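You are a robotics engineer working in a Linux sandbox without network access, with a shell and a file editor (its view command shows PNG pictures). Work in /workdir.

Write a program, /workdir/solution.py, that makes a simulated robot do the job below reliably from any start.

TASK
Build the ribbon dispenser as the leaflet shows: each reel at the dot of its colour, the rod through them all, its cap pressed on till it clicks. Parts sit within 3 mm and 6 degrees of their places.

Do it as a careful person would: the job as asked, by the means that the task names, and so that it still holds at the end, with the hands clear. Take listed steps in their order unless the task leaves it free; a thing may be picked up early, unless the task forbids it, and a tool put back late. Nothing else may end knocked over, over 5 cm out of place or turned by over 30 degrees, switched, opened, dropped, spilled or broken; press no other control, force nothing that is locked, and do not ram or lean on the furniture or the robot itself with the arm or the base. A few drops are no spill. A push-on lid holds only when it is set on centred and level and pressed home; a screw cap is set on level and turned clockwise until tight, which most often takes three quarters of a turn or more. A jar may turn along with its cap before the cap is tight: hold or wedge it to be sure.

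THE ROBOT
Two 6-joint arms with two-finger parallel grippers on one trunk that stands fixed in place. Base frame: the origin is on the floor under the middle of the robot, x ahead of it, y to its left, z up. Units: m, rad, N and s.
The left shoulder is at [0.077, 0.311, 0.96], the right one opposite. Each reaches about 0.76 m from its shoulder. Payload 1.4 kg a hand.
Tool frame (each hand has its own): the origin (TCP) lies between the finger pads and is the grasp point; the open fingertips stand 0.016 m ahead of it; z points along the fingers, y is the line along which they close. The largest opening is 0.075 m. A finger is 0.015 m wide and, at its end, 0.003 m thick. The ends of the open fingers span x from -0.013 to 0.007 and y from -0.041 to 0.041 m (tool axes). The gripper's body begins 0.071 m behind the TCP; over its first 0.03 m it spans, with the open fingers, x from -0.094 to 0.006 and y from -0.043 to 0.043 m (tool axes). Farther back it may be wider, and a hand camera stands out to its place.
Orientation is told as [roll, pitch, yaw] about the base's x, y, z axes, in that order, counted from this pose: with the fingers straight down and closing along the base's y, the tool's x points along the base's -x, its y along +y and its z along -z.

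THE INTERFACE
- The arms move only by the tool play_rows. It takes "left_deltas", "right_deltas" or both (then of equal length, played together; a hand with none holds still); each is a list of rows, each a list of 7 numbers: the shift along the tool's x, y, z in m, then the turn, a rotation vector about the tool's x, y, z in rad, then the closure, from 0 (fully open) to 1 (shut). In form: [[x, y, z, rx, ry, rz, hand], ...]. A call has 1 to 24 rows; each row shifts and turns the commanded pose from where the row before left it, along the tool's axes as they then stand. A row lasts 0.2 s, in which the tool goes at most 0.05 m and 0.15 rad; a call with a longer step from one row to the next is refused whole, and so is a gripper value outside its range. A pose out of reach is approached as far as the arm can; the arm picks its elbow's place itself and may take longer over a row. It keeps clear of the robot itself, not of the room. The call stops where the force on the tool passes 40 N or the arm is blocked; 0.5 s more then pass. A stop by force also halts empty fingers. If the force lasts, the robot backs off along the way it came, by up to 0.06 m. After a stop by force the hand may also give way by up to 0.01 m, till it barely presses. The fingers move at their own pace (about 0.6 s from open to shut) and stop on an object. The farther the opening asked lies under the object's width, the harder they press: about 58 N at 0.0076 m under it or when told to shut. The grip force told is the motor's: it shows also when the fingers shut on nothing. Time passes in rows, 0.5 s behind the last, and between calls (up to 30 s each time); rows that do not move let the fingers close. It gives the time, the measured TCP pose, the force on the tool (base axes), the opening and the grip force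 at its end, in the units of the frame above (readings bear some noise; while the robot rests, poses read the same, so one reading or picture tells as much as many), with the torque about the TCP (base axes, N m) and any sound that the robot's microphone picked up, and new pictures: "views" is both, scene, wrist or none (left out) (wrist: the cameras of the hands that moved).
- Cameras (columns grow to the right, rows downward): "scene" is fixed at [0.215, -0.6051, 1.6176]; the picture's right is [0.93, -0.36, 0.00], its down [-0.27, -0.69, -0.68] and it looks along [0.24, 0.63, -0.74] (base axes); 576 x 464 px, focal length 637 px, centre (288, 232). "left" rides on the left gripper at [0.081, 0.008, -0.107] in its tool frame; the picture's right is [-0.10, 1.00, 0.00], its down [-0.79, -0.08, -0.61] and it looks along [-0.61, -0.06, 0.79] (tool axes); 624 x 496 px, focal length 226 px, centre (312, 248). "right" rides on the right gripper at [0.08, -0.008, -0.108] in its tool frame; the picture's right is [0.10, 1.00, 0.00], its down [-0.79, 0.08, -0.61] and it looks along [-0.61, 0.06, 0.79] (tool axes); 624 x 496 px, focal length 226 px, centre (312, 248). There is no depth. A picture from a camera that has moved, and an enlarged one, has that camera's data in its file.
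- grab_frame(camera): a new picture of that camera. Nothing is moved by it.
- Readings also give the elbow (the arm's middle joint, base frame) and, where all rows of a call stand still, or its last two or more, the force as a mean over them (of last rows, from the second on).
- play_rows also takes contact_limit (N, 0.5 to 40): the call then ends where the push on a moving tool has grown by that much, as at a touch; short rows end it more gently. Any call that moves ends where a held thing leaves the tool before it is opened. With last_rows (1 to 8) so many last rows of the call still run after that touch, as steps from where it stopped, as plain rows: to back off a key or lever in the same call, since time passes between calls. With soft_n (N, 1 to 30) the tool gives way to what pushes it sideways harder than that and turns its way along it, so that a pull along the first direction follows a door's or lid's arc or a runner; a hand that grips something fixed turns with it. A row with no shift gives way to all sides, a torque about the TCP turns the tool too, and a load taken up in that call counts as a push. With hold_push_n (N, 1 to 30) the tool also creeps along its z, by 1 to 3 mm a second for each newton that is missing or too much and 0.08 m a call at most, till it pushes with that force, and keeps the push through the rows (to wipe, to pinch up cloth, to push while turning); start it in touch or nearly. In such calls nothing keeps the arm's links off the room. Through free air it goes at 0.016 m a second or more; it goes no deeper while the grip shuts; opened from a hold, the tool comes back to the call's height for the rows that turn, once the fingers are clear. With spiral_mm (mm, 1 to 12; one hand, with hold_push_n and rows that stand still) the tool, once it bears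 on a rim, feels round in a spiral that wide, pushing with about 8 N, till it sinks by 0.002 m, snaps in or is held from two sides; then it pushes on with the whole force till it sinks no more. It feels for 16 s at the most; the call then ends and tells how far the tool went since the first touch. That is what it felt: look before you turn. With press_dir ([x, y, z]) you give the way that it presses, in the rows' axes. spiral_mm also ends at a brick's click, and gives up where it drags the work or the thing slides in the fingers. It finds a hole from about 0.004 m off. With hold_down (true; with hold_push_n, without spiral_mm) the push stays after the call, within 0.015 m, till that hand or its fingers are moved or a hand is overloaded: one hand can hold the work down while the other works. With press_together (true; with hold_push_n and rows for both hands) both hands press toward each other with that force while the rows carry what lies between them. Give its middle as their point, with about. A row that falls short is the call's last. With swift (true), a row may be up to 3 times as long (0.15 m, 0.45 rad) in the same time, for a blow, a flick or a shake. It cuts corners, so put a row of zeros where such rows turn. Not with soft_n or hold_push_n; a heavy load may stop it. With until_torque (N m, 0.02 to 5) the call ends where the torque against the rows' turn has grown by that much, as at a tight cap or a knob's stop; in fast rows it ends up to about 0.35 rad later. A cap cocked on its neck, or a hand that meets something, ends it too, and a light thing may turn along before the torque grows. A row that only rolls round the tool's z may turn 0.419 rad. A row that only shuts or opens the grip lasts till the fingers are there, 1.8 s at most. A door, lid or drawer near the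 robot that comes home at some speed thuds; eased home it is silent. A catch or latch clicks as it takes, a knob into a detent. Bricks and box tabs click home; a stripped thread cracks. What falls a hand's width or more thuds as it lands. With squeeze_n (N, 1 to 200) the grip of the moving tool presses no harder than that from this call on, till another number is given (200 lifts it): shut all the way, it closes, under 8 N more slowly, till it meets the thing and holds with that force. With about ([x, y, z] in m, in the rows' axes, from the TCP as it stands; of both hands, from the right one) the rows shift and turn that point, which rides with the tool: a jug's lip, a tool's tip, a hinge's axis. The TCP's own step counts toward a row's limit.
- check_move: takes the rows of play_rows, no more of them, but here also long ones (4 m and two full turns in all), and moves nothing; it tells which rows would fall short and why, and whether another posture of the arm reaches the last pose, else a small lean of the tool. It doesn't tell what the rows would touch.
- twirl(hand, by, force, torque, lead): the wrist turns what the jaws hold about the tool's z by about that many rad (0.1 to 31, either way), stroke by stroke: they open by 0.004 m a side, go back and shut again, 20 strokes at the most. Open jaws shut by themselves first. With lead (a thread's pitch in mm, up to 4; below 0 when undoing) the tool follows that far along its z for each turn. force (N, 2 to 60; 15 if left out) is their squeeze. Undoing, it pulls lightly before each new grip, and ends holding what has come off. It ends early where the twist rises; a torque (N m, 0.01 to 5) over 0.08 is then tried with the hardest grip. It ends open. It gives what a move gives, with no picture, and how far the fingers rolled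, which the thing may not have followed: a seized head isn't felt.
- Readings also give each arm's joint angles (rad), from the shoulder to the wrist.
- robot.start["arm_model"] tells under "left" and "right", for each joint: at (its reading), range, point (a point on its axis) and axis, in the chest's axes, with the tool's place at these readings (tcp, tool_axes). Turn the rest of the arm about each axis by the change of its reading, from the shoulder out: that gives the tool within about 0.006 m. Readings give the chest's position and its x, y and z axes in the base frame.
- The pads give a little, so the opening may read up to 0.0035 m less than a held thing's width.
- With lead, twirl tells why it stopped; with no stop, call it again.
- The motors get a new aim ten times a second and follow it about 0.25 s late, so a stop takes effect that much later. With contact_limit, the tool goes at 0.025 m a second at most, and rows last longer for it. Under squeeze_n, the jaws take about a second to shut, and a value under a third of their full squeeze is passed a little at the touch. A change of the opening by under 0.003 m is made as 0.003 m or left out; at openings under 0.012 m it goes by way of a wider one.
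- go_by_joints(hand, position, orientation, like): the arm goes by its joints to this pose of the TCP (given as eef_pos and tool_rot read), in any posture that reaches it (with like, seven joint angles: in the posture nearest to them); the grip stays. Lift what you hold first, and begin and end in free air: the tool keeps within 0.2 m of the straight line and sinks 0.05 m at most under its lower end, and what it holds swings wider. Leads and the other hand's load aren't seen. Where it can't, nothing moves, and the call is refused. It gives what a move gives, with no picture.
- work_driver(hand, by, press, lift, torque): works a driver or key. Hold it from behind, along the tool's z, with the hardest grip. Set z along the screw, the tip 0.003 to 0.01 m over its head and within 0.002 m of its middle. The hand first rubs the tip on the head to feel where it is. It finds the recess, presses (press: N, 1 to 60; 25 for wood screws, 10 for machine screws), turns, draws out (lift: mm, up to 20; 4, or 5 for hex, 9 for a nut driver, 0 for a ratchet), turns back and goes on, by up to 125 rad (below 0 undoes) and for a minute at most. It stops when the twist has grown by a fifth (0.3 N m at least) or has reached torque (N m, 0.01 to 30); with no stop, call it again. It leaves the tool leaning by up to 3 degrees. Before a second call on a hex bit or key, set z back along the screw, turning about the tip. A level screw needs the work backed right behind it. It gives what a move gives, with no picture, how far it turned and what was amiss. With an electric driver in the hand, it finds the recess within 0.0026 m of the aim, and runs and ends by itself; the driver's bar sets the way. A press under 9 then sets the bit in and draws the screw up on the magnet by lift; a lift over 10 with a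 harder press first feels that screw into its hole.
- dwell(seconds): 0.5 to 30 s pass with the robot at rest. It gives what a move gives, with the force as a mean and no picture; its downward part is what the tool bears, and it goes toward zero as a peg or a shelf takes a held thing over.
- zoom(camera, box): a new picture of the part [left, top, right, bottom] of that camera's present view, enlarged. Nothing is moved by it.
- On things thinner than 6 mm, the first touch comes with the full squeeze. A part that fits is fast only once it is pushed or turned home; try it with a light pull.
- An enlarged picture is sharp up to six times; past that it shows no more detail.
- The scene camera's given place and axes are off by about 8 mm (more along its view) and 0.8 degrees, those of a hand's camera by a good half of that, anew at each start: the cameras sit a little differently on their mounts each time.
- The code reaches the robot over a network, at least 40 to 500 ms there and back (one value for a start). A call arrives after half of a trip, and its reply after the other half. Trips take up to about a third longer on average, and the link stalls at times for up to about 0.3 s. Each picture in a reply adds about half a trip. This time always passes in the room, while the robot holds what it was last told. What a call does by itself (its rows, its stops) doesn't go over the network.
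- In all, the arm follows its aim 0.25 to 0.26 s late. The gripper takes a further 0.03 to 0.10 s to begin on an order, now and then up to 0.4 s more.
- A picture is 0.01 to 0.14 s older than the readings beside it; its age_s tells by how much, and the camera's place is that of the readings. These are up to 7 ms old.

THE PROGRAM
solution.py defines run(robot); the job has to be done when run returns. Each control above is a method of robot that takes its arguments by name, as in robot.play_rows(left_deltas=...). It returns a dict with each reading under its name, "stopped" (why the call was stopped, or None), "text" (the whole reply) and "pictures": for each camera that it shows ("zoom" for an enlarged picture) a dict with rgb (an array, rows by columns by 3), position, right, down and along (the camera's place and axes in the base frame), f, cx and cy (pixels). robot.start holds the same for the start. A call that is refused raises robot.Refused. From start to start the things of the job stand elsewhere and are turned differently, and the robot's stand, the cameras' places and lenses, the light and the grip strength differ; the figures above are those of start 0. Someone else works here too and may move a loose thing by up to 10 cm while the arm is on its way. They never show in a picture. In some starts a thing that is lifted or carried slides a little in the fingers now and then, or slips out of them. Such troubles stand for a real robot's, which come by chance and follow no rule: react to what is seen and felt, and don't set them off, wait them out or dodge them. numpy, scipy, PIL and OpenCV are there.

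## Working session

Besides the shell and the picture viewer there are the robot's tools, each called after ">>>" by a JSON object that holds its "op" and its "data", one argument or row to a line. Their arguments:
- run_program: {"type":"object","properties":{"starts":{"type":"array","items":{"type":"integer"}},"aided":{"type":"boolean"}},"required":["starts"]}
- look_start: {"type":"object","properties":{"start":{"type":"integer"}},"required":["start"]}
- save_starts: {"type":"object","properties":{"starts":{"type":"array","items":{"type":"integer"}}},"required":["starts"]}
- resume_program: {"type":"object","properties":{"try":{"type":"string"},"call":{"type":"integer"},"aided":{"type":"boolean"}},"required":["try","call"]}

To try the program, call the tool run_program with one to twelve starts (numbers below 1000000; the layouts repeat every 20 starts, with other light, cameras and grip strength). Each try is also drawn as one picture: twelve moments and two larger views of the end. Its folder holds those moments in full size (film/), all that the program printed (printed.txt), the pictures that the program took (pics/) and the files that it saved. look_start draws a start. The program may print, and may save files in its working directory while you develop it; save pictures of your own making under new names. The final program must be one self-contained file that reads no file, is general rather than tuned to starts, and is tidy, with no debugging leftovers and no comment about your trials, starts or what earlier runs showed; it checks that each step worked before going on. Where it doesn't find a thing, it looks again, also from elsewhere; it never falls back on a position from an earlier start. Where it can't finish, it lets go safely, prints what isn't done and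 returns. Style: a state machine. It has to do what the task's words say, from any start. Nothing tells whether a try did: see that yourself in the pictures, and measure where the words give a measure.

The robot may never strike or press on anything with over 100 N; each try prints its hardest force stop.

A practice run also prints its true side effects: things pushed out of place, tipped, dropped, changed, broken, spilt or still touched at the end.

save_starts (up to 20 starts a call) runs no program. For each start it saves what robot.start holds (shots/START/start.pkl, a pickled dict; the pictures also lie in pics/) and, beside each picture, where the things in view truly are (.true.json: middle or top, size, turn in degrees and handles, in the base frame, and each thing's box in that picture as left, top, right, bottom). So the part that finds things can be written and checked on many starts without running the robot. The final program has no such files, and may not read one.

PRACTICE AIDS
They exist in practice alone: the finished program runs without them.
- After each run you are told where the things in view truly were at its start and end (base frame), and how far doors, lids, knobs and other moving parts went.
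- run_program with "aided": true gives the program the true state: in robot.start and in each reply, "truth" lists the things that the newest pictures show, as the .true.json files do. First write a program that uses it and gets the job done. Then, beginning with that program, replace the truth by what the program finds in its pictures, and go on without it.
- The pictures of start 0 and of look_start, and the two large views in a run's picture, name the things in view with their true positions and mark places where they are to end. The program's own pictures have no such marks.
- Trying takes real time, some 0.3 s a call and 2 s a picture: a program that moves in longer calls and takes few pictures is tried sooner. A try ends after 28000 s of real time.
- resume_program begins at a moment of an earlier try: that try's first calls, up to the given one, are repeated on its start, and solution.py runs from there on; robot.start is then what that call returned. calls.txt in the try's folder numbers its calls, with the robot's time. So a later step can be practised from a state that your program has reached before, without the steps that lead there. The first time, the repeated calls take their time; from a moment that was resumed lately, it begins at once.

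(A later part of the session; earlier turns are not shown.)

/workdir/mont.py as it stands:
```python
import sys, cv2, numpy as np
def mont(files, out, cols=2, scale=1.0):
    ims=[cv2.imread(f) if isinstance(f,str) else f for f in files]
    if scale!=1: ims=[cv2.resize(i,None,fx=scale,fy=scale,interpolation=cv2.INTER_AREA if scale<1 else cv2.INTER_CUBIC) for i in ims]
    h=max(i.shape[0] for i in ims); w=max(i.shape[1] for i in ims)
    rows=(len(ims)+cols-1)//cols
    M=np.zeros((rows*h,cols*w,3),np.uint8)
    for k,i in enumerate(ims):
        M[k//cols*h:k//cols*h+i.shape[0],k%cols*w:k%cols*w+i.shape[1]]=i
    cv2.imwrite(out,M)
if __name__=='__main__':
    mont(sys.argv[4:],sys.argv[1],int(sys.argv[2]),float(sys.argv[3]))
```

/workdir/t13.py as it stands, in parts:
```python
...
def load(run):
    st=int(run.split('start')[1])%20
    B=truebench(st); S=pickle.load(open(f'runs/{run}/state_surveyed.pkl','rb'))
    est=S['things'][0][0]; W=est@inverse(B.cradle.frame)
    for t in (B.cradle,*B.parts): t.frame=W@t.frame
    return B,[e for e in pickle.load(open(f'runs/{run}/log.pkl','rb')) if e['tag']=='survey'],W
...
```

>>> {"op": "run_program", "data": {
  "starts": [0,1,2,4,5,6,8,9,12,13,14,15]
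}}

```text
start 0: the program ran to its end; ended at 1450 s after 829 calls; force stops 0; side effects: none; picture: runs/031_start0/film.png
truly, at the start (base frame, m): dispenser cradle middle [0.587, 0.017, 0.755], turned 78.0 degrees; end board middle [0.64, 0.24, 0.773], turned -90.0 degrees; end board middle [0.64, -0.14, 0.773], turned -90.0 degrees; divider middle [0.455, -0.14, 0.767], turned -90.0 degrees; divider middle [0.455, -0.195, 0.767], turned -90.0 degrees; divider middle [0.455, -0.25, 0.767], turned -90.0 degrees; divider middle [0.55, -0.17, 0.767], turned -90.0 degrees; divider middle [0.55, -0.225, 0.767], turned -90.0 degrees; red satin reel middle [0.55, 0.302, 0.765], turned -180.0 degrees; orange satin reel middle [0.455, 0.24, 0.765], turned -180.0 degrees; yellow satin reel middle [0.55, 0.364, 0.765], turned -180.0 degrees; green satin reel middle [0.455, 0.364, 0.765], turned -180.0 degrees; blue satin reel middle [0.55, 0.24, 0.765], turned -180.0 degrees; purple satin reel middle [0.455, 0.302, 0.765], turned -180.0 degrees; reel rod middle [0.455, 0.055, 0.756], turned -90.0 degrees; rod cap middle [0.64, -0.23, 0.749], turned 90.0 degrees
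truly, at the end (base frame, m): dispenser cradle middle [0.54, 0.02, 0.755], turned -90.0 degrees; end board middle [0.539, 0.124, 0.787], turned -90.0 degrees; end board middle [0.541, -0.085, 0.787], turned -90.0 degrees; divider middle [0.54, -0.049, 0.781], turned -90.0 degrees; divider middle [0.54, -0.015, 0.781], turned -90.0 degrees; divider middle [0.54, 0.02, 0.781], turned -90.0 degrees; divider middle [0.54, 0.054, 0.781], turned -90.0 degrees; divider middle [0.54, 0.089, 0.781], turned -90.0 degrees; red satin reel middle [0.539, 0.105, 0.783], turned 0.0 degrees; orange satin reel middle [0.539, 0.072, 0.782], turned -121.0 degrees; yellow satin reel middle [0.54, 0.038, 0.783], turned 0.0 degrees; green satin reel middle [0.54, 0.002, 0.782], turned -180.0 degrees; blue satin reel middle [0.54, -0.034, 0.783], turned 0.0 degrees; purple satin reel middle [0.54, -0.067, 0.782], turned -132.0 degrees; reel rod middle [0.541, 0.025, 0.782], turned 0.0 degrees; rod cap middle [0.542, -0.1, 0.782], turned -180.0 degrees
fit_cap 826 the cap does not sit right

start 1: the program ran to its end; ended at 984 s after 699 calls; force stops 0; side effects: ribbon dispenser end0 is still touched; picture: runs/031_start1/film.png
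truly, at the start (base frame, m): dispenser cradle middle [0.526, 0.102, 0.755], turned 14.0 degrees; end board middle [0.54, 0.24, 0.773], turned -90.0 degrees; end board middle [0.54, -0.14, 0.773], turned -90.0 degrees; divider middle [0.355, -0.14, 0.767], turned -90.0 degrees; divider middle [0.355, -0.195, 0.767], turned -90.0 degrees; divider middle [0.355, -0.25, 0.767], turned -90.0 degrees; divider middle [0.45, -0.17, 0.767], turned -90.0 degrees; divider middle [0.45, -0.225, 0.767], turned -90.0 degrees; red satin reel middle [0.45, 0.302, 0.765], turned 180.0 degrees; orange satin reel middle [0.355, 0.24, 0.765], turned 180.0 degrees; yellow satin reel middle [0.45, 0.364, 0.765], turned 180.0 degrees; green satin reel middle [0.355, 0.364, 0.765], turned 180.0 degrees; blue satin reel middle [0.45, 0.24, 0.765], turned 180.0 degrees; purple satin reel middle [0.355, 0.302, 0.765], turned 180.0 degrees; reel rod middle [0.355, 0.055, 0.756], turned -90.0 degrees; rod cap middle [0.54, -0.23, 0.749], turned 90.0 degrees
truly, at the end (base frame, m): dispenser cradle middle [0.447, 0.012, 0.755], turned -92.0 degrees; end board middle [0.449, 0.117, 0.787], turned -92.0 degrees; end board middle [0.444, -0.092, 0.787], turned -91.0 degrees; divider middle [0.445, -0.056, 0.781], turned -92.0 degrees; divider middle [0.446, -0.023, 0.781], turned -92.0 degrees; divider middle [0.447, 0.012, 0.781], turned -92.0 degrees; divider middle [0.448, 0.046, 0.781], turned -92.0 degrees; divider middle [0.449, 0.08, 0.781], turned -92.0 degrees; red satin reel middle [0.449, 0.098, 0.783], turned 178.0 degrees; orange satin reel middle [0.448, 0.065, 0.782], turned -85.0 degrees; yellow satin reel middle [0.447, 0.031, 0.783], turned -2.0 degrees; green satin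 reel middle [0.446, -0.004, 0.782], turned -160.0 degrees; blue satin reel middle [0.445, -0.04, 0.783], turned 178.0 degrees; purple satin reel middle [0.444, -0.075, 0.783], turned -2.0 degrees; reel rod middle [0.447, 0.019, 0.782], turned -1.0 degrees; rod cap middle [0.445, -0.107, 0.782], turned 178.0 degrees
fit_cap 696 the cap does not sit right

start 2: the program ran to its end; ended at 757 s after 483 calls; force stops 0; side effects: ribbon dispenser rod is still touched; picture: runs/031_start2/film.png
truly, at the start (base frame, m): dispenser cradle middle [0.431, 0.014, 0.755], turned -42.0 degrees; end board middle [0.44, 0.24, 0.773], turned -90.0 degrees; end board middle [0.44, -0.14, 0.773], turned -90.0 degrees; divider middle [0.255, -0.14, 0.767], turned -90.0 degrees; divider middle [0.255, -0.195, 0.767], turned -90.0 degrees; divider middle [0.255, -0.25, 0.767], turned -90.0 degrees; divider middle [0.35, -0.17, 0.767], turned -90.0 degrees; divider middle [0.35, -0.225, 0.767], turned -90.0 degrees; red satin reel middle [0.35, 0.302, 0.765], turned -180.0 degrees; orange satin reel middle [0.255, 0.24, 0.765], turned -180.0 degrees; yellow satin reel middle [0.35, 0.364, 0.765], turned -180.0 degrees; green satin reel middle [0.255, 0.364, 0.765], turned -180.0 degrees; blue satin reel middle [0.35, 0.24, 0.765], turned -180.0 degrees; purple satin reel middle [0.255, 0.302, 0.765], turned -180.0 degrees; reel rod middle [0.255, 0.055, 0.756], turned -90.0 degrees; rod cap middle [0.44, -0.23, 0.749], turned 90.0 degrees
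truly, at the end (base frame, m): dispenser cradle middle [0.349, 0.02, 0.755], turned -90.0 degrees; end board middle [0.35, 0.125, 0.787], turned -90.0 degrees; end board middle [0.348, -0.084, 0.787], turned -90.0 degrees; divider middle [0.349, -0.048, 0.781], turned -90.0 degrees; divider middle [0.349, -0.014, 0.781], turned -90.0 degrees; divider middle [0.349, 0.02, 0.781], turned -90.0 degrees; divider middle [0.349, 0.055, 0.781], turned -90.0 degrees; divider middle [0.35, 0.088, 0.781], turned -90.0 degrees; red satin reel middle [0.35, 0.106, 0.783], turned 0.0 degrees; orange satin reel middle [0.35, 0.071, 0.782], turned 0.0 degrees; yellow satin reel middle [0.349, 0.04, 0.782], turned -71.0 degrees; green satin reel middle [0.349, 0.004, 0.782], turned -55.0 degrees; blue satin reel middle [0.349, -0.031, 0.783], turned 180.0 degrees; purple satin reel middle [0.349, -0.067, 0.783], turned 180.0 degrees; reel rod middle [0.348, 0.026, 0.782], turned -180.0 degrees; rod cap middle [0.44, -0.23, 0.749], turned 90.0 degrees
fit_cap 480 the cap is not between the fingers

start 4: the program ran to its end; ended at 668 s after 449 calls; force stops 0; side effects: none; picture: runs/031_start4/film.png
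truly, at the start (base frame, m): dispenser cradle middle [0.391, 0.021, 0.755], turned 77.0 degrees; end board middle [0.44, 0.24, 0.773], turned -90.0 degrees; end board middle [0.44, -0.14, 0.773], turned -90.0 degrees; divider middle [0.255, -0.14, 0.767], turned -90.0 degrees; divider middle [0.255, -0.195, 0.767], turned -90.0 degrees; divider middle [0.255, -0.25, 0.767], turned -90.0 degrees; divider middle [0.35, -0.17, 0.767], turned -90.0 degrees; divider middle [0.35, -0.225, 0.767], turned -90.0 degrees; red satin reel middle [0.35, 0.302, 0.765], turned 180.0 degrees; orange satin reel middle [0.255, 0.24, 0.765], turned 180.0 degrees; yellow satin reel middle [0.35, 0.364, 0.765], turned 180.0 degrees; green satin reel middle [0.255, 0.364, 0.765], turned 180.0 degrees; blue satin reel middle [0.35, 0.24, 0.765], turned 180.0 degrees; purple satin reel middle [0.255, 0.302, 0.765], turned 180.0 degrees; reel rod middle [0.255, 0.055, 0.756], turned -90.0 degrees; rod cap middle [0.44, -0.23, 0.749], turned 90.0 degrees
truly, at the end (base frame, m): dispenser cradle middle [0.37, 0.024, 0.755], turned -91.0 degrees; end board middle [0.371, 0.128, 0.787], turned -92.0 degrees; end board middle [0.367, -0.08, 0.787], turned -91.0 degrees; divider middle [0.368, -0.044, 0.781], turned -91.0 degrees; divider middle [0.369, -0.011, 0.781], turned -91.0 degrees; divider middle [0.369, 0.024, 0.781], turned -91.0 degrees; divider middle [0.37, 0.058, 0.781], turned -91.0 degrees; divider middle [0.37, 0.093, 0.781], turned -91.0 degrees; orange satin reel middle [0.37, 0.074, 0.782], turned 179.0 degrees; yellow satin reel middle [0.35, 0.364, 0.765], turned 180.0 degrees; green satin reel middle [0.369, 0.007, 0.783], turned 179.0 degrees; blue satin reel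 middle [0.369, -0.026, 0.783], turned 179.0 degrees; purple satin reel middle [0.368, -0.063, 0.783], turned 179.0 degrees; reel rod middle [0.255, 0.055, 0.756], turned -90.0 degrees; rod cap middle [0.44, -0.23, 0.749], turned 90.0 degrees; leaflet middle [0.698, 0.065, 0.873], turned -79.0 degrees
fit_reels 446 the blue reel does not sit right

start 5: the program ran to its end; ended at 1088 s after 708 calls; force stops 0; side effects: none; picture: runs/031_start5/film.png
truly, at the start (base frame, m): dispenser cradle middle [0.515, 0.045, 0.755], turned -145.0 degrees; end board middle [0.54, 0.24, 0.773], turned -90.0 degrees; end board middle [0.54, -0.14, 0.773], turned -90.0 degrees; divider middle [0.355, -0.14, 0.767], turned -90.0 degrees; divider middle [0.355, -0.195, 0.767], turned -90.0 degrees; divider middle [0.355, -0.25, 0.767], turned -90.0 degrees; divider middle [0.45, -0.17, 0.767], turned -90.0 degrees; divider middle [0.45, -0.225, 0.767], turned -90.0 degrees; red satin reel middle [0.45, 0.302, 0.765], turned 180.0 degrees; orange satin reel middle [0.355, 0.24, 0.765], turned 180.0 degrees; yellow satin reel middle [0.45, 0.364, 0.765], turned 180.0 degrees; green satin reel middle [0.355, 0.364, 0.765], turned 180.0 degrees; blue satin reel middle [0.45, 0.24, 0.765], turned 180.0 degrees; purple satin reel middle [0.355, 0.302, 0.765], turned 180.0 degrees; reel rod middle [0.355, 0.055, 0.756], turned -90.0 degrees; rod cap middle [0.54, -0.23, 0.749], turned 90.0 degrees
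truly, at the end (base frame, m): dispenser cradle middle [0.435, -0.039, 0.755], turned -90.0 degrees; end board middle [0.435, 0.064, 0.787], turned -90.0 degrees; end board middle [0.434, -0.143, 0.787], turned -90.0 degrees; divider middle [0.435, -0.108, 0.781], turned -90.0 degrees; divider middle [0.434, -0.073, 0.781], turned -90.0 degrees; divider middle [0.434, -0.039, 0.781], turned -90.0 degrees; divider middle [0.434, -0.005, 0.781], turned -90.0 degrees; divider middle [0.434, 0.03, 0.781], turned -90.0 degrees; red satin reel middle [0.435, 0.045, 0.782], turned 6.0 degrees; orange satin reel middle [0.435, 0.014, 0.782], turned -28.0 degrees; yellow satin reel middle [0.435, -0.022, 0.782], turned 54.0 degrees; green satin reel middle [0.435, -0.056, 0.783], turned 0.0 degrees; blue satin reel middle [0.435, -0.089, 0.782], turned 69.0 degrees; purple satin reel middle [0.435, -0.123, 0.782], turned -5.0 degrees; reel rod middle [0.436, 0.105, 0.805], turned -70.0 degrees; leaflet middle [0.761, 0.024, 0.873], turned -90.0 degrees
fit_rod 705 the rod does not sit right

start 6: the program ran to its end; ended at 866 s after 613 calls; force stops 0; side effects: ribbon dispenser rod is still touched; picture: runs/031_start6/film.png
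truly, at the start (base frame, m): dispenser cradle middle [0.473, -0.021, 0.755], turned 14.0 degrees; end board middle [0.49, 0.24, 0.773], turned -90.0 degrees; end board middle [0.49, -0.14, 0.773], turned -90.0 degrees; divider middle [0.305, -0.14, 0.767], turned -90.0 degrees; divider middle [0.305, -0.195, 0.767], turned -90.0 degrees; divider middle [0.305, -0.25, 0.767], turned -90.0 degrees; divider middle [0.4, -0.17, 0.767], turned -90.0 degrees; divider middle [0.4, -0.225, 0.767], turned -90.0 degrees; red satin reel middle [0.4, 0.302, 0.765], turned 180.0 degrees; orange satin reel middle [0.305, 0.24, 0.765], turned 180.0 degrees; yellow satin reel middle [0.4, 0.364, 0.765], turned 180.0 degrees; green satin reel middle [0.305, 0.364, 0.765], turned 180.0 degrees; blue satin reel middle [0.4, 0.24, 0.765], turned 180.0 degrees; purple satin reel middle [0.305, 0.302, 0.765], turned 180.0 degrees; reel rod middle [0.305, 0.055, 0.756], turned -90.0 degrees; rod cap middle [0.49, -0.23, 0.749], turned 90.0 degrees
truly, at the end (base frame, m): dispenser cradle middle [0.389, 0.018, 0.755], turned -92.0 degrees; end board middle [0.392, 0.122, 0.787], turned -92.0 degrees; end board middle [0.386, -0.086, 0.787], turned -92.0 degrees; divider middle [0.387, -0.05, 0.781], turned -92.0 degrees; divider middle [0.388, -0.016, 0.781], turned -92.0 degrees; divider middle [0.389, 0.018, 0.781], turned -92.0 degrees; divider middle [0.39, 0.052, 0.781], turned -92.0 degrees; divider middle [0.391, 0.087, 0.781], turned -92.0 degrees; red satin reel middle [0.392, 0.103, 0.782], turned -93.0 degrees; orange satin reel middle [0.391, 0.069, 0.782], turned -86.0 degrees; yellow satin reel middle [0.39, 0.036, 0.783], turned 178.0 degrees; green satin reel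 middle [0.389, 0.0, 0.782], turned -86.0 degrees; blue satin reel middle [0.388, -0.033, 0.783], turned -2.0 degrees; purple satin reel middle [0.387, -0.068, 0.783], turned 178.0 degrees; reel rod middle [0.389, 0.022, 0.782], turned 179.0 degrees; rod cap middle [0.49, -0.23, 0.749], turned 90.0 degrees
fit_cap 610 the cap is not between the fingers

start 8: the program ran to its end; ended at 663 s after 434 calls; force stops 0; side effects: none; picture: runs/031_start8/film.png
truly, at the start (base frame, m): dispenser cradle middle [0.416, 0.002, 0.755], turned 87.0 degrees; end board middle [0.44, 0.19, 0.773], turned -90.0 degrees; end board middle [0.44, -0.19, 0.773], turned -90.0 degrees; divider middle [0.255, -0.19, 0.767], turned -90.0 degrees; divider middle [0.255, -0.245, 0.767], turned -90.0 degrees; divider middle [0.255, -0.3, 0.767], turned -90.0 degrees; divider middle [0.35, -0.22, 0.767], turned -90.0 degrees; divider middle [0.35, -0.275, 0.767], turned -90.0 degrees; red satin reel middle [0.35, 0.252, 0.765], turned 180.0 degrees; orange satin reel middle [0.255, 0.19, 0.765], turned 180.0 degrees; yellow satin reel middle [0.35, 0.314, 0.765], turned 180.0 degrees; green satin reel middle [0.255, 0.314, 0.765], turned 180.0 degrees; blue satin reel middle [0.35, 0.19, 0.765], turned 180.0 degrees; purple satin reel middle [0.255, 0.252, 0.765], turned 180.0 degrees; reel rod middle [0.255, 0.005, 0.756], turned -90.0 degrees; rod cap middle [0.44, -0.28, 0.749], turned 90.0 degrees
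truly, at the end (base frame, m): dispenser cradle middle [0.349, -0.018, 0.755], turned -90.0 degrees; end board middle [0.348, 0.087, 0.787], turned -90.0 degrees; end board middle [0.35, -0.122, 0.787], turned -89.0 degrees; divider middle [0.35, -0.086, 0.781], turned -89.0 degrees; divider middle [0.35, -0.052, 0.781], turned -89.0 degrees; divider middle [0.349, -0.018, 0.781], turned -89.0 degrees; divider middle [0.349, 0.017, 0.781], turned -90.0 degrees; divider middle [0.349, 0.051, 0.781], turned -90.0 degrees; red satin reel middle [0.35, 0.252, 0.765], turned 180.0 degrees; orange satin reel middle [0.349, 0.032, 0.782], turned -89.0 degrees; yellow satin reel middle [0.35, 0.314, 0.765], turned 180.0 degrees; green satin reel middle [0.255, 0.314, 0.765], turned 180.0 degrees; blue satin reel middle [0.35, 0.19, 0.765], turned 180.0 degrees; purple satin reel middle [0.255, 0.252, 0.765], turned 180.0 degrees; reel rod middle [0.255, 0.005, 0.756], turned -90.0 degrees; rod cap middle [0.44, -0.28, 0.749], turned 90.0 degrees
fit_reels 431 the purple reel is not between the fingers

start 9: the program ran to its end; ended at 860 s after 633 calls; force stops 0; side effects: ribbon dispenser rod is still touched; picture: runs/031_start9/film.png
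truly, at the start (base frame, m): dispenser cradle middle [0.463, 0.055, 0.755], turned 106.0 degrees; end board middle [0.44, 0.24, 0.773], turned -90.0 degrees; end board middle [0.44, -0.14, 0.773], turned -90.0 degrees; divider middle [0.255, -0.14, 0.767], turned -90.0 degrees; divider middle [0.255, -0.195, 0.767], turned -90.0 degrees; divider middle [0.255, -0.25, 0.767], turned -90.0 degrees; divider middle [0.35, -0.17, 0.767], turned -90.0 degrees; divider middle [0.35, -0.225, 0.767], turned -90.0 degrees; red satin reel middle [0.35, 0.302, 0.765], turned 180.0 degrees; orange satin reel middle [0.255, 0.24, 0.765], turned 180.0 degrees; yellow satin reel middle [0.35, 0.364, 0.765], turned 180.0 degrees; green satin reel middle [0.255, 0.364, 0.765], turned 180.0 degrees; blue satin reel middle [0.35, 0.24, 0.765], turned 180.0 degrees; purple satin reel middle [0.255, 0.302, 0.765], turned 180.0 degrees; reel rod middle [0.255, 0.055, 0.756], turned -90.0 degrees; rod cap middle [0.44, -0.23, 0.749], turned 90.0 degrees
truly, at the end (base frame, m): dispenser cradle middle [0.362, 0.019, 0.755], turned -91.0 degrees; end board middle [0.364, 0.123, 0.787], turned -91.0 degrees; end board middle [0.358, -0.085, 0.787], turned -91.0 degrees; divider middle [0.361, 0.019, 0.781], turned -91.0 degrees; divider middle [0.362, 0.053, 0.781], turned -91.0 degrees; divider middle [0.363, 0.087, 0.781], turned -91.0 degrees; red satin reel middle [0.364, 0.105, 0.783], turned 179.0 degrees; orange satin reel middle [0.363, 0.072, 0.782], turned -1.0 degrees; yellow satin reel middle [0.362, 0.037, 0.782], turned -2.0 degrees; reel rod middle [0.361, 0.021, 0.782], turned 178.0 degrees; rod cap middle [0.44, -0.23, 0.749], turned 90.0 degrees; leaflet middle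 [0.682, -0.02, 0.873], turned -81.0 degrees
fit_cap 630 the cap is not between the fingers

start 12: the program ran to its end; ended at 964 s after 627 calls; force stops 0; side effects: ribbon dispenser rod is still touched; picture: runs/031_start12/film.png
truly, at the start (base frame, m): dispenser cradle middle [0.476, 0.028, 0.755], turned 132.0 degrees; end board middle [0.49, 0.24, 0.773], turned -90.0 degrees; end board middle [0.49, -0.14, 0.773], turned -90.0 degrees; divider middle [0.305, -0.14, 0.767], turned -90.0 degrees; divider middle [0.305, -0.195, 0.767], turned -90.0 degrees; divider middle [0.305, -0.25, 0.767], turned -90.0 degrees; divider middle [0.4, -0.17, 0.767], turned -90.0 degrees; divider middle [0.4, -0.225, 0.767], turned -90.0 degrees; red satin reel middle [0.4, 0.302, 0.765], turned 180.0 degrees; orange satin reel middle [0.305, 0.24, 0.765], turned 180.0 degrees; yellow satin reel middle [0.4, 0.364, 0.765], turned 180.0 degrees; green satin reel middle [0.305, 0.364, 0.765], turned 180.0 degrees; blue satin reel middle [0.4, 0.24, 0.765], turned 180.0 degrees; purple satin reel middle [0.305, 0.302, 0.765], turned 180.0 degrees; reel rod middle [0.305, 0.055, 0.756], turned -90.0 degrees; rod cap middle [0.49, -0.23, 0.749], turned 90.0 degrees
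truly, at the end (base frame, m): dispenser cradle middle [0.388, 0.003, 0.755], turned -88.0 degrees; end board middle [0.385, 0.108, 0.787], turned -88.0 degrees; end board middle [0.392, -0.101, 0.787], turned -88.0 degrees; divider middle [0.39, -0.065, 0.781], turned -88.0 degrees; divider middle [0.389, -0.031, 0.781], turned -88.0 degrees; divider middle [0.388, 0.003, 0.781], turned -89.0 degrees; divider middle [0.388, 0.038, 0.781], turned -89.0 degrees; divider middle [0.386, 0.072, 0.781], turned -89.0 degrees; red satin reel middle [0.386, 0.089, 0.782], turned -178.0 degrees; orange satin reel middle [0.387, 0.053, 0.783], turned -178.0 degrees; yellow satin reel middle [0.388, 0.02, 0.782], turned -178.0 degrees; green satin reel middle [0.389, -0.014, 0.783], turned -178.0 degrees; reel rod middle [0.387, 0.009, 0.782], turned -178.0 degrees; rod cap middle [0.49, -0.23, 0.749], turned 90.0 degrees; leaflet middle [0.728, 0.078, 0.873], turned -94.0 degrees
fit_cap 624 the cap is not between the fingers

start 13: the program ran to its end; ended at 588 s after 398 calls; force stops 0; side effects: ribbon dispenser wall2 is still touched; picture: runs/031_start13/film.png
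truly, at the start (base frame, m): dispenser cradle middle [0.476, 0.019, 0.755], turned -125.0 degrees; end board middle [0.49, 0.19, 0.773], turned -90.0 degrees; end board middle [0.49, -0.19, 0.773], turned -90.0 degrees; divider middle [0.305, -0.19, 0.767], turned -90.0 degrees; divider middle [0.305, -0.245, 0.767], turned -90.0 degrees; divider middle [0.305, -0.3, 0.767], turned -90.0 degrees; divider middle [0.4, -0.22, 0.767], turned -90.0 degrees; divider middle [0.4, -0.275, 0.767], turned -90.0 degrees; red satin reel middle [0.4, 0.252, 0.765], turned 180.0 degrees; orange satin reel middle [0.305, 0.19, 0.765], turned 180.0 degrees; yellow satin reel middle [0.4, 0.314, 0.765], turned 180.0 degrees; green satin reel middle [0.305, 0.314, 0.765], turned 180.0 degrees; blue satin reel middle [0.4, 0.19, 0.765], turned 180.0 degrees; purple satin reel middle [0.305, 0.252, 0.765], turned 180.0 degrees; reel rod middle [0.305, 0.005, 0.756], turned -90.0 degrees; rod cap middle [0.49, -0.28, 0.749], turned 90.0 degrees
truly, at the end (base frame, m): dispenser cradle middle [0.393, -0.02, 0.755], turned -89.0 degrees; end board middle [0.392, 0.084, 0.787], turned -89.0 degrees; end board middle [0.394, -0.124, 0.787], turned -89.0 degrees; divider middle [0.394, -0.089, 0.781], turned -89.0 degrees; divider middle [0.393, -0.054, 0.781], turned -89.0 degrees; divider middle [0.394, -0.021, 0.806], turned -89.0 degrees; divider middle [0.4, -0.22, 0.767], turned -90.0 degrees; divider middle [0.4, -0.275, 0.767], turned -90.0 degrees; red satin reel middle [0.4, 0.252, 0.765], turned 180.0 degrees; orange satin reel middle [0.305, 0.19, 0.765], turned 180.0 degrees; yellow satin reel middle [0.4, 0.314, 0.765], turned 180.0 degrees; green satin reel middle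 [0.305, 0.314, 0.765], turned 180.0 degrees; blue satin reel middle [0.4, 0.19, 0.765], turned 180.0 degrees; purple satin reel middle [0.305, 0.252, 0.765], turned 180.0 degrees; reel rod middle [0.305, 0.005, 0.756], turned -90.0 degrees; rod cap middle [0.49, -0.28, 0.749], turned 90.0 degrees
fit_dividers 395 the divider does not go into its slot

start 14: the program ran to its end; ended at 1099 s after 636 calls; force stops 1, the hardest at 40 N; side effects: ribbon dispenser rod is still touched; picture: runs/031_start14/film.png
truly, at the start (base frame, m): dispenser cradle middle [0.444, -0.009, 0.755], turned 63.0 degrees; end board middle [0.49, 0.19, 0.773], turned -90.0 degrees; end board middle [0.49, -0.19, 0.773], turned -90.0 degrees; divider middle [0.305, -0.19, 0.767], turned -90.0 degrees; divider middle [0.305, -0.245, 0.767], turned -90.0 degrees; divider middle [0.305, -0.3, 0.767], turned -90.0 degrees; divider middle [0.4, -0.22, 0.767], turned -90.0 degrees; divider middle [0.4, -0.275, 0.767], turned -90.0 degrees; red satin reel middle [0.4, 0.252, 0.765], turned 180.0 degrees; orange satin reel middle [0.305, 0.19, 0.765], turned 180.0 degrees; yellow satin reel middle [0.4, 0.314, 0.765], turned 180.0 degrees; green satin reel middle [0.305, 0.314, 0.765], turned 180.0 degrees; blue satin reel middle [0.4, 0.19, 0.765], turned 180.0 degrees; purple satin reel middle [0.305, 0.252, 0.765], turned 180.0 degrees; reel rod middle [0.305, 0.005, 0.756], turned -90.0 degrees; rod cap middle [0.49, -0.28, 0.749], turned 90.0 degrees
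truly, at the end (base frame, m): dispenser cradle middle [0.396, -0.017, 0.755], turned -91.0 degrees; end board middle [0.399, 0.087, 0.787], turned -91.0 degrees; end board middle [0.395, -0.122, 0.787], turned -91.0 degrees; divider middle [0.395, -0.086, 0.781], turned -91.0 degrees; divider middle [0.395, -0.052, 0.781], turned -91.0 degrees; divider middle [0.396, -0.018, 0.781], turned -91.0 degrees; divider middle [0.397, 0.017, 0.781], turned -91.0 degrees; divider middle [0.398, 0.051, 0.781], turned -91.0 degrees; red satin reel middle [0.398, 0.068, 0.783], turned 179.0 degrees; orange satin reel middle [0.397, 0.034, 0.782], turned -102.0 degrees; yellow satin reel middle [0.397, 0.001, 0.782], turned -139.0 degrees; green satin reel middle [0.396, -0.033, 0.783], turned 179.0 degrees; blue satin reel middle [0.395, -0.07, 0.782], turned -1.0 degrees; purple satin reel middle [0.395, -0.105, 0.783], turned 179.0 degrees; reel rod middle [0.397, -0.013, 0.782], turned -2.0 degrees; rod cap middle [0.49, -0.28, 0.749], turned 90.0 degrees
fit_cap 633 the cap is not between the fingers

start 15: the program ran to its end; ended at 620 s after 435 calls; force stops 0; side effects: none; picture: runs/031_start15/film.png
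truly, at the start (base frame, m): dispenser cradle middle [0.5, 0.059, 0.755], turned -44.0 degrees; end board middle [0.54, 0.24, 0.773], turned -90.0 degrees; end board middle [0.54, -0.14, 0.773], turned -90.0 degrees; divider middle [0.355, -0.14, 0.767], turned -90.0 degrees; divider middle [0.355, -0.195, 0.767], turned -90.0 degrees; divider middle [0.355, -0.25, 0.767], turned -90.0 degrees; divider middle [0.45, -0.17, 0.767], turned -90.0 degrees; divider middle [0.45, -0.225, 0.767], turned -90.0 degrees; red satin reel middle [0.45, 0.302, 0.765], turned 180.0 degrees; orange satin reel middle [0.355, 0.24, 0.765], turned 180.0 degrees; yellow satin reel middle [0.45, 0.364, 0.765], turned 180.0 degrees; green satin reel middle [0.355, 0.364, 0.765], turned 180.0 degrees; blue satin reel middle [0.45, 0.24, 0.765], turned 180.0 degrees; purple satin reel middle [0.355, 0.302, 0.765], turned 180.0 degrees; reel rod middle [0.355, 0.055, 0.756], turned -90.0 degrees; rod cap middle [0.54, -0.23, 0.749], turned 90.0 degrees
truly, at the end (base frame, m): dispenser cradle middle [0.449, 0.04, 0.755], turned -87.0 degrees; end board middle [0.445, 0.144, 0.787], turned -88.0 degrees; end board middle [0.453, -0.064, 0.787], turned -87.0 degrees; divider middle [0.452, -0.028, 0.781], turned -87.0 degrees; divider middle [0.45, 0.006, 0.781], turned -87.0 degrees; divider middle [0.449, 0.04, 0.781], turned -87.0 degrees; divider middle [0.447, 0.075, 0.781], turned -88.0 degrees; divider middle [0.446, 0.109, 0.781], turned -87.0 degrees; red satin reel middle [0.45, 0.302, 0.765], turned 180.0 degrees; orange satin reel middle [0.447, 0.092, 0.782], turned 92.0 degrees; yellow satin reel middle [0.45, 0.364, 0.765], turned 180.0 degrees; green satin reel middle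 [0.355, 0.364, 0.765], turned 180.0 degrees; blue satin reel middle [0.45, 0.24, 0.765], turned 180.0 degrees; purple satin reel middle [0.355, 0.302, 0.765], turned 180.0 degrees; reel rod middle [0.355, 0.055, 0.756], turned -90.0 degrees; rod cap middle [0.54, -0.23, 0.749], turned 90.0 degrees
fit_reels 432 the orange reel has slipped out of the fingers
```

```bash
cd /workdir; for s in 2 6 9 12 14; do echo "== $s"; grep -A12 "===== fit_cap" runs/031_start$s/notes.txt | cut -c1-230 | tail -9; done; for s in 0 1; do echo "== $s"; grep -A8 "===== fit_cap" runs/031_start$s/notes.txt | cut -c1-200 | tail -6; done;  python3 mont.py v/a.png 3 1 $(for s in 2 6 14; do ls runs/031_start$s/ov*_cap.jpg | tail -1; done) $(for s in 2 6 14; do ls runs/031_start$s/ov*_setback.jpg | tail -1; done)
```

```text
== 2
[458] ===== fit_cap 914
[458] STATE fit_cap
[464] close view left 0.88 220 [ 0.2  1.1 -0.7  2.9 -0.7  2.2]
[464]    offset rod 0.84 77 [ -0.6   1.    0.2 -31.3   2.1  -5.9]
[467] taken [-1.3 -0.6  1.6  3.8 -4.  -3.5] [ 0.1 -0.7 -0.8  0.  -4.4  2.1] 0.0191
[471] inspect cap 0.93 164 [ 1.6 -2.3  1.3  5.2 -1.2  2.6]
[480] SETBACK the cap is not between the fingers
[480] STATE setback
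== 6
[590] ===== fit_cap 1066
[590] STATE fit_cap
[596] close view left 0.89 193 [ 1.5  1.6 -0.5  0.1  1.9  4.6]
[596]    offset rod 0.91 76 [  0.3  -0.1  -1.1 -48.2   3.2   7.3]
[600] taken [-1.4 -0.6  0.4 -0.2 -2.6 -1.2] [-0.1  0.4 -0.4  0.3 -1.6 -0.9] 0.0191
[604] inspect cap 0.93 155 [ 3.  -2.6  0.6  6.6  0.1 -5.8]
[610] SETBACK the cap is not between the fingers
[610] STATE setback
== 9
[614] ===== fit_cap 1090
[614] STATE fit_cap
[620] close view left 0.88 203 [ 0.3  1.2 -1.8  5.6  2.1  0.4]
[620]    offset rod 0.85 72 [  0.6  -2.3  -0.5 -18.4   6.    3.7]
[623] taken [-1.   0.   0.3  3.6 -2.8  2.6] [ 0.8 -0.2 -0.3 -1.1 -8.1  0.2] 0.0189
[627] inspect cap 0.86 184 [ 0.8 -2.9  1.8  8.8 -0.4  9.9]
[630] SETBACK the cap is not between the fingers
[630] STATE setback
== 12
[606] ===== fit_cap 1149
[606] STATE fit_cap
[612] close view left 0.86 208 [-0.1  0.3 -0.1  0.2  1.1  1.4]
[612]    offset rod 0.86 76 [ -0.2   1.7  -0.1 -34.6   3.9   3.1]
[615] taken [-0.7 -0.9  1.9  1.9 -2.5 -3.7] [ 0.2 -0.  -0.5 -0.  -4.3  1.4] 0.019
[619] inspect cap 0.86 167 [ -0.   -2.6   2.8  -0.8   0.  -13. ]
[624] SETBACK the cap is not between the fingers
[624] STATE setback
== 14
[617] ===== fit_cap 1293
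[617] STATE fit_cap
[623] close view left 0.89 215 [-0.7 -0.6 -0.9  1.6  1.2 -2.2]
[623]    offset rod 0.77 70 [ -0.2   1.   -1.6 -62.3   2.5   6.4]
[626] taken [-2.   0.4 -0.2 -3.8 -5.8 -2.1] [-0.6 -0.1 -0.7 -0.   0.  -5. ] 0.0188
[630] inspect cap 0.87 157 [ 1.5 -0.5  0.7  3.7 -0.7 -9.4]
[633] SETBACK the cap is not between the fingers
[633] STATE setback
== 0
[754]    offset rod 0.82 73 [ -0.3   2.5  -0.4 -15.5   4.2  -8.5]
[760] taken [ 0.9 -0.3 -1.1 -2.3 -2.3  0.1] [-0.3 -0.3  0.1 -0.3  1.7 -3. ] 0.0189
[766] inspect cap 0.83 148 [  4.1  -4.5   0.7   1.3   0.5 -14.5]
[781] taken [ -4.9  -4.5   4.5  11.9 -22.   -0.7] [-5.4  0.1 -3.3  3.1 24.9  3. ] 0.0181
[788] close view right 0.81 145 [ 3.1 -0.6  1.5  9.3 -3.7 -2.7]
[788] measure 0.66 107 [ 0.7  5.6  0.5 -1.4 -0.1 -4.3]
== 1
[651]    offset rod 0.85 73 [ -0.1   1.3  -1.8 -48.2   1.1   2.6]
[656] taken [-0.2  1.2 -0.4  2.4 -1.3  3. ] [ 0.   0.2 -0.7 -0.8 -2.6  0.5] 0.0189
[660] inspect cap 0.89 158 [  1.1  -2.2   1.9  -4.4  -1.2 -10.4]
[668] taken [-0.9  0.3  0.7  0.5  0.2  0.2] [-0.1 -0.8  0.9  3.  -0.7 -3.6] 0.0177
[673] close view right 0.84 190 [ 1.9 -2.2  0.3  2.8  1.3 -5.4]
[673] measure 0.74 85 [ 0.2 -0.9 -0.7  4.5 -0.   2.4]
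```

View /workdir/v/a.png

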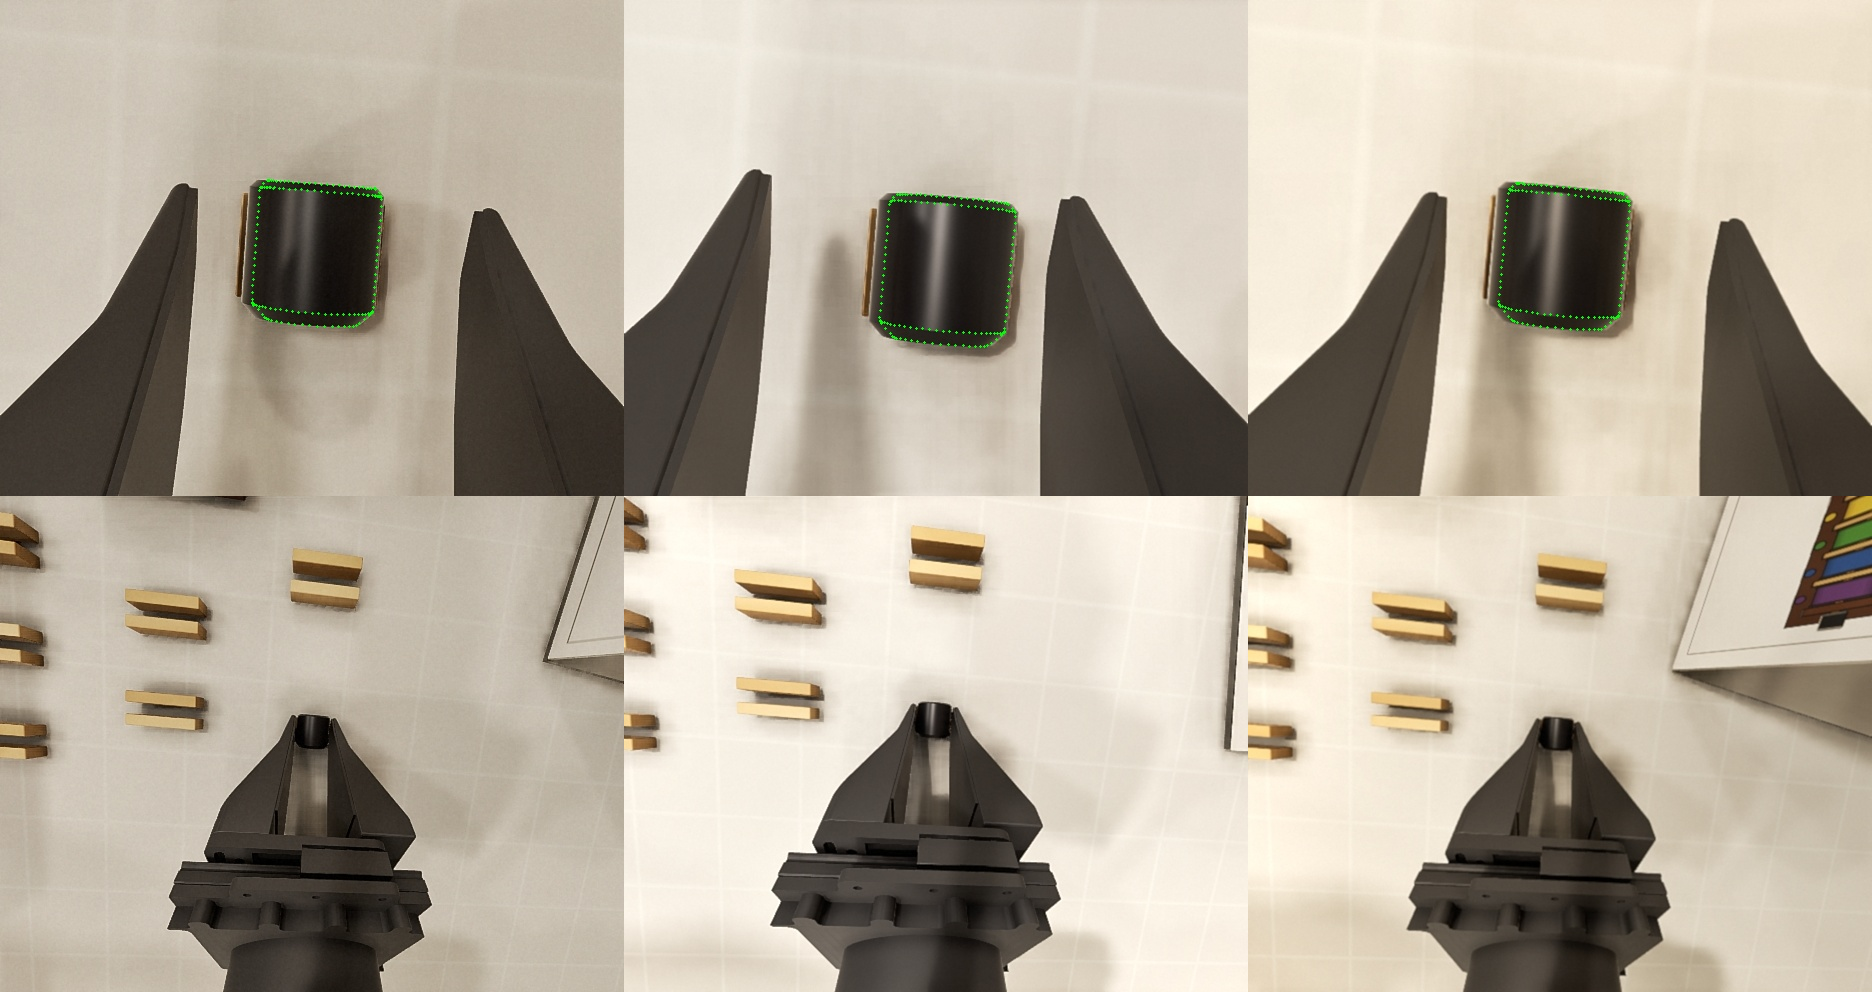

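```bash
cd /workdir && python3 - <<'EOF'
import pickle
for s in (2,6,9,12,14,8,13,15):
    d=pickle.load(open(f'runs/031_start{s}/state_setback.pkl','rb')); print(s,[(h['side'],h['opening'],h['force'].tolist()) for h in d['hands']])
EOF
grep -h "REPLY" runs/031_start*/notes.txt | grep -v "dwell" | cut -c1-260 | sort | uniq | head -20; grep -B7 -A7 "stopped\|Stopped" runs/031_start14/notes.txt | cut -c1-200 | head -40; echo; tail -32 runs/031_start0/notes.txt | grep -v "^\[[0-9]*\]      \|dwell" | cut -c1-150; echo;  tail -16 runs/031_start1/notes.txt | grep -v "^\[[0-9]*\]      \|dwell" | cut -c1-150
```

```text
2 [('left', 0.0191, [0.9, 0.3, 0.7]), ('right', 0.0218, [0.2, 0.2, 0.8])]
6 [('left', 0.0191, [0.7, -0.2, 1.7]), ('right', 0.0217, [1.1, 0.8, 1.3])]
9 [('left', 0.0189, [-0.5, 0.4, 2.4]), ('right', 0.0218, [-4.1, 0.5, 2.3])]
12 [('left', 0.019, [0.5, 0.0, 0.6]), ('right', 0.0217, [-2.8, -0.3, 4.0])]
14 [('left', 0.0188, [-0.6, 0.2, 0.8]), ('right', 0.0217, [1.7, 0.0, 1.2])]
8 [('left', 0.0, [1.1, 0.2, 1.1]), ('right', 0.0162, [-2.9, 2.7, -1.6])]
13 [('left', 0.0747, [2.1, -1.4, 1.5]), ('right', 0.0052, [-3.0, -0.7, -0.6])]
15 [('left', 0.0, [1.8, -1.3, 0.7]), ('right', 0.0162, [-4.7, 0.6, -1.8])]
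[420] REPLY play_rows left hand out of reach, approached as far as the arm can: row 9 (row 9: the arm would meet the robot's body; short by 0.004 m and 0.0 rad) []
[421] REPLY play_rows left hand out of reach, approached as far as the arm can: row 2 (row 2: the arm would meet the robot's body; short by 0.011 m and 0.0 rad) []
[425] REPLY play_rows left hand out of reach, approached as far as the arm can: row 5 (row 5: the arm would meet the robot's body; short by 0.006 m and 0.0 rad) []
[426] REPLY play_rows left hand out of reach, approached as far as the arm can: row 4 (row 4: the arm would meet the robot's body; short by 0.004 m and 0.0 rad) []
[427] REPLY play_rows left hand out of reach, approached as far as the arm can: row 9 (row 9: the arm would meet the robot's body; short by 0.008 m and 0.0 rad) []
[432] REPLY play_rows stopped in row 3 (left hand): the held thing left the tool; the commanded pose is now the measured one ['stopped in row 3 (left hand)']
[469] REPLY play_rows right hand out of reach, approached as far as the arm can: row 12 (row 12: the arm would meet the other arm; short by 0.011 m and 0.0 rad) []
[491] REPLY play_rows right hand out of reach, approached as far as the arm can: row 3 (row 3: the arm would meet the other arm; short by 0.01 m and 0.0 rad) []
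[550] REPLY play_rows stopped in row 1 (left hand): the force on the tool passed its limit at 40 N (the readings are from after the stop); the commanded pose is now the measured one ['stops so far', 'stopped in row 1 (left hand)']
[681] REPLY play_rows heard: snap ['heard']
[810] REPLY play_rows heard: snap ['heard']
[538] taken [ 0.5  0.9  0.3 -0.7 -0.  -0.7] [-1.6 -0.  -1.6 -0.   2.   4. ] 0.0238
[544] close view left 0.9 398 [-0.6  0.  -0.7 -0.3  1.3 -0.4]
[545]    hover [-0.1  0.3 52.5  0.9 -1.2 -1.7]
[546]    low [ 0.7  0.8 41.5 -3.1 -3.2 -0.1] 41.3 [-0.5 -0.3  1.3]
[547]    low [-0.8  0.8 29.7 -0.   0.8 -1.7] 30.8 [-0.3 -0.9  0.4]
[548]    low [-0.5  1.4 20.1 -1.1 -1.2  0.1] 20.3 [ 0.7 -0.8  0.4]
[549]    low [-1.   1.2 11.  -1.  -1.2 -1.9] 9.8 [ 0.5 -0.6  1.8]
[550] REPLY play_rows stopped in row 1 (left hand): the force on the tool passed its limit at 40 N (the readings are from after the stop); the commanded pose is now the measured one ['stops so far', '
[552] close view left 0.78 361 [ 0.2  0.   0.9 -1.2 -1.5  1.6]
[552]    offset yellow reel 0.89 176 [ 1.6  1.2 -2.6 -6.7 -1.5 -0.7]
[552] ===== fit_reels 1168
[552] ===== fit_rod 1168
[552] STATE fit_rod
[556] inspect rod 0.88 146 [ 3.1  1.3 -0.1  3.9  0.5  1.4]
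[562] taken [-0.7  1.1  0.3 -1.8 -1.4 -4.8] [-1.  -0.2 -0.   2.1  7.7 -2.6] 0.0191

[808] force 16.0
[809] force 19.0
[810] REPLY play_rows heard: snap ['heard']
[810] force 12.666666666666668
[811] force 6.333333333333334
[812] force 0.0
[816] close view right 0.86 154 [-0.3 -0.  -0.8 -2.3  2.6  1.1]
[816] measure 0.77 78 [-0.3  0.1  1.7  4.9  0.1  9.4]
[816] cap at [1.2 3.3 0.9] [ 0.8 -1.1 -0.8]
[818] close view right 0.88 153 [ 0.9 -2.3  0.   1.1  5.2 -4.1]
[818] measure 0.76 78 [-0.   0.   1.4 -1.2 -0.   3.6]
[818] cap at [0.5 3.3 2. ] [ 2.5 -0.2  2.1]
[820] close view right 0.91 150 [ 0.4 -0.7 -0.9 -0.3 -0.4 -0.4]
[820] measure 0.8 80 [-0.1 -0.1  0.7 -7.  -0.   1.2]
[820] cap at [0.6 3.  2.8] [-3.8  0.4  2.8]
[822] close view right 0.9 181 [ 0.   0.4  0.1  0.4 -6.1 -1.2]
[822] measure 0.76 107 [ 0.1 -0.2 -1.1  5.4  0.  -1.8]
[822] cap at [1.1 2.5 1.7] [0.6 0.  3.6]
[826] close view right 0.7 214 [ 0.5  0.6  1.3  0.8 -2.8  0.9]
[826]    offset cap 0.85 160 [  1.1   1.    3.4 -24.5 -13.1  -5.4]
[826] SETBACK the cap does not sit right
[826] STATE setback

[686] close view right 0.78 189 [ 0.  -0.3 -0.7 -0.8 -2.3 -0. ]
[686] measure 0.75 73 [-0.   0.1  0.1  1.  -0.  -0. ]
[686] cap at [0.3 1.4 0.9] [ 0.9 -2.7  0.9]
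[688] close view right 0.84 190 [ 1.2 -1.8 -0.1  1.2  1.2 -3.2]
[688] measure 0.72 65 [-0.4  0.7  4.2 -7.8  0.  -3.1]
[688] cap at [0.4 2.7 5.2] [0.8 0.2 1.1]
[690] close view right 0.83 194 [ 0.3 -0.4 -0.3 -0.   0.4 -1.5]
[690] measure 0.51 108 [-0.3  0.4  2.1  5.2  0.  -3.9]
[690] cap at [0.3 2.3 4.6] [-3.1  0.9  3.9]
[692] close view right 0.86 196 [ 0.4 -0.5 -0.1 -1.4 -0.7 -1.6]
[692] measure 0.53 120 [-0.4  0.3  1.8  2.8  0.  -1.8]
[692] cap at [0.5 2.1 4.5] [0.5 0.2 2.2]
[696] close view right 0.84 219 [-0.1  0.7  1.1  2.   3.2  1.8]
[696]    offset cap 0.7 128 [  1.    2.6   1.3 -31.5  10.8  21.5]
[696] SETBACK the cap does not sit right
[696] STATE setback
```

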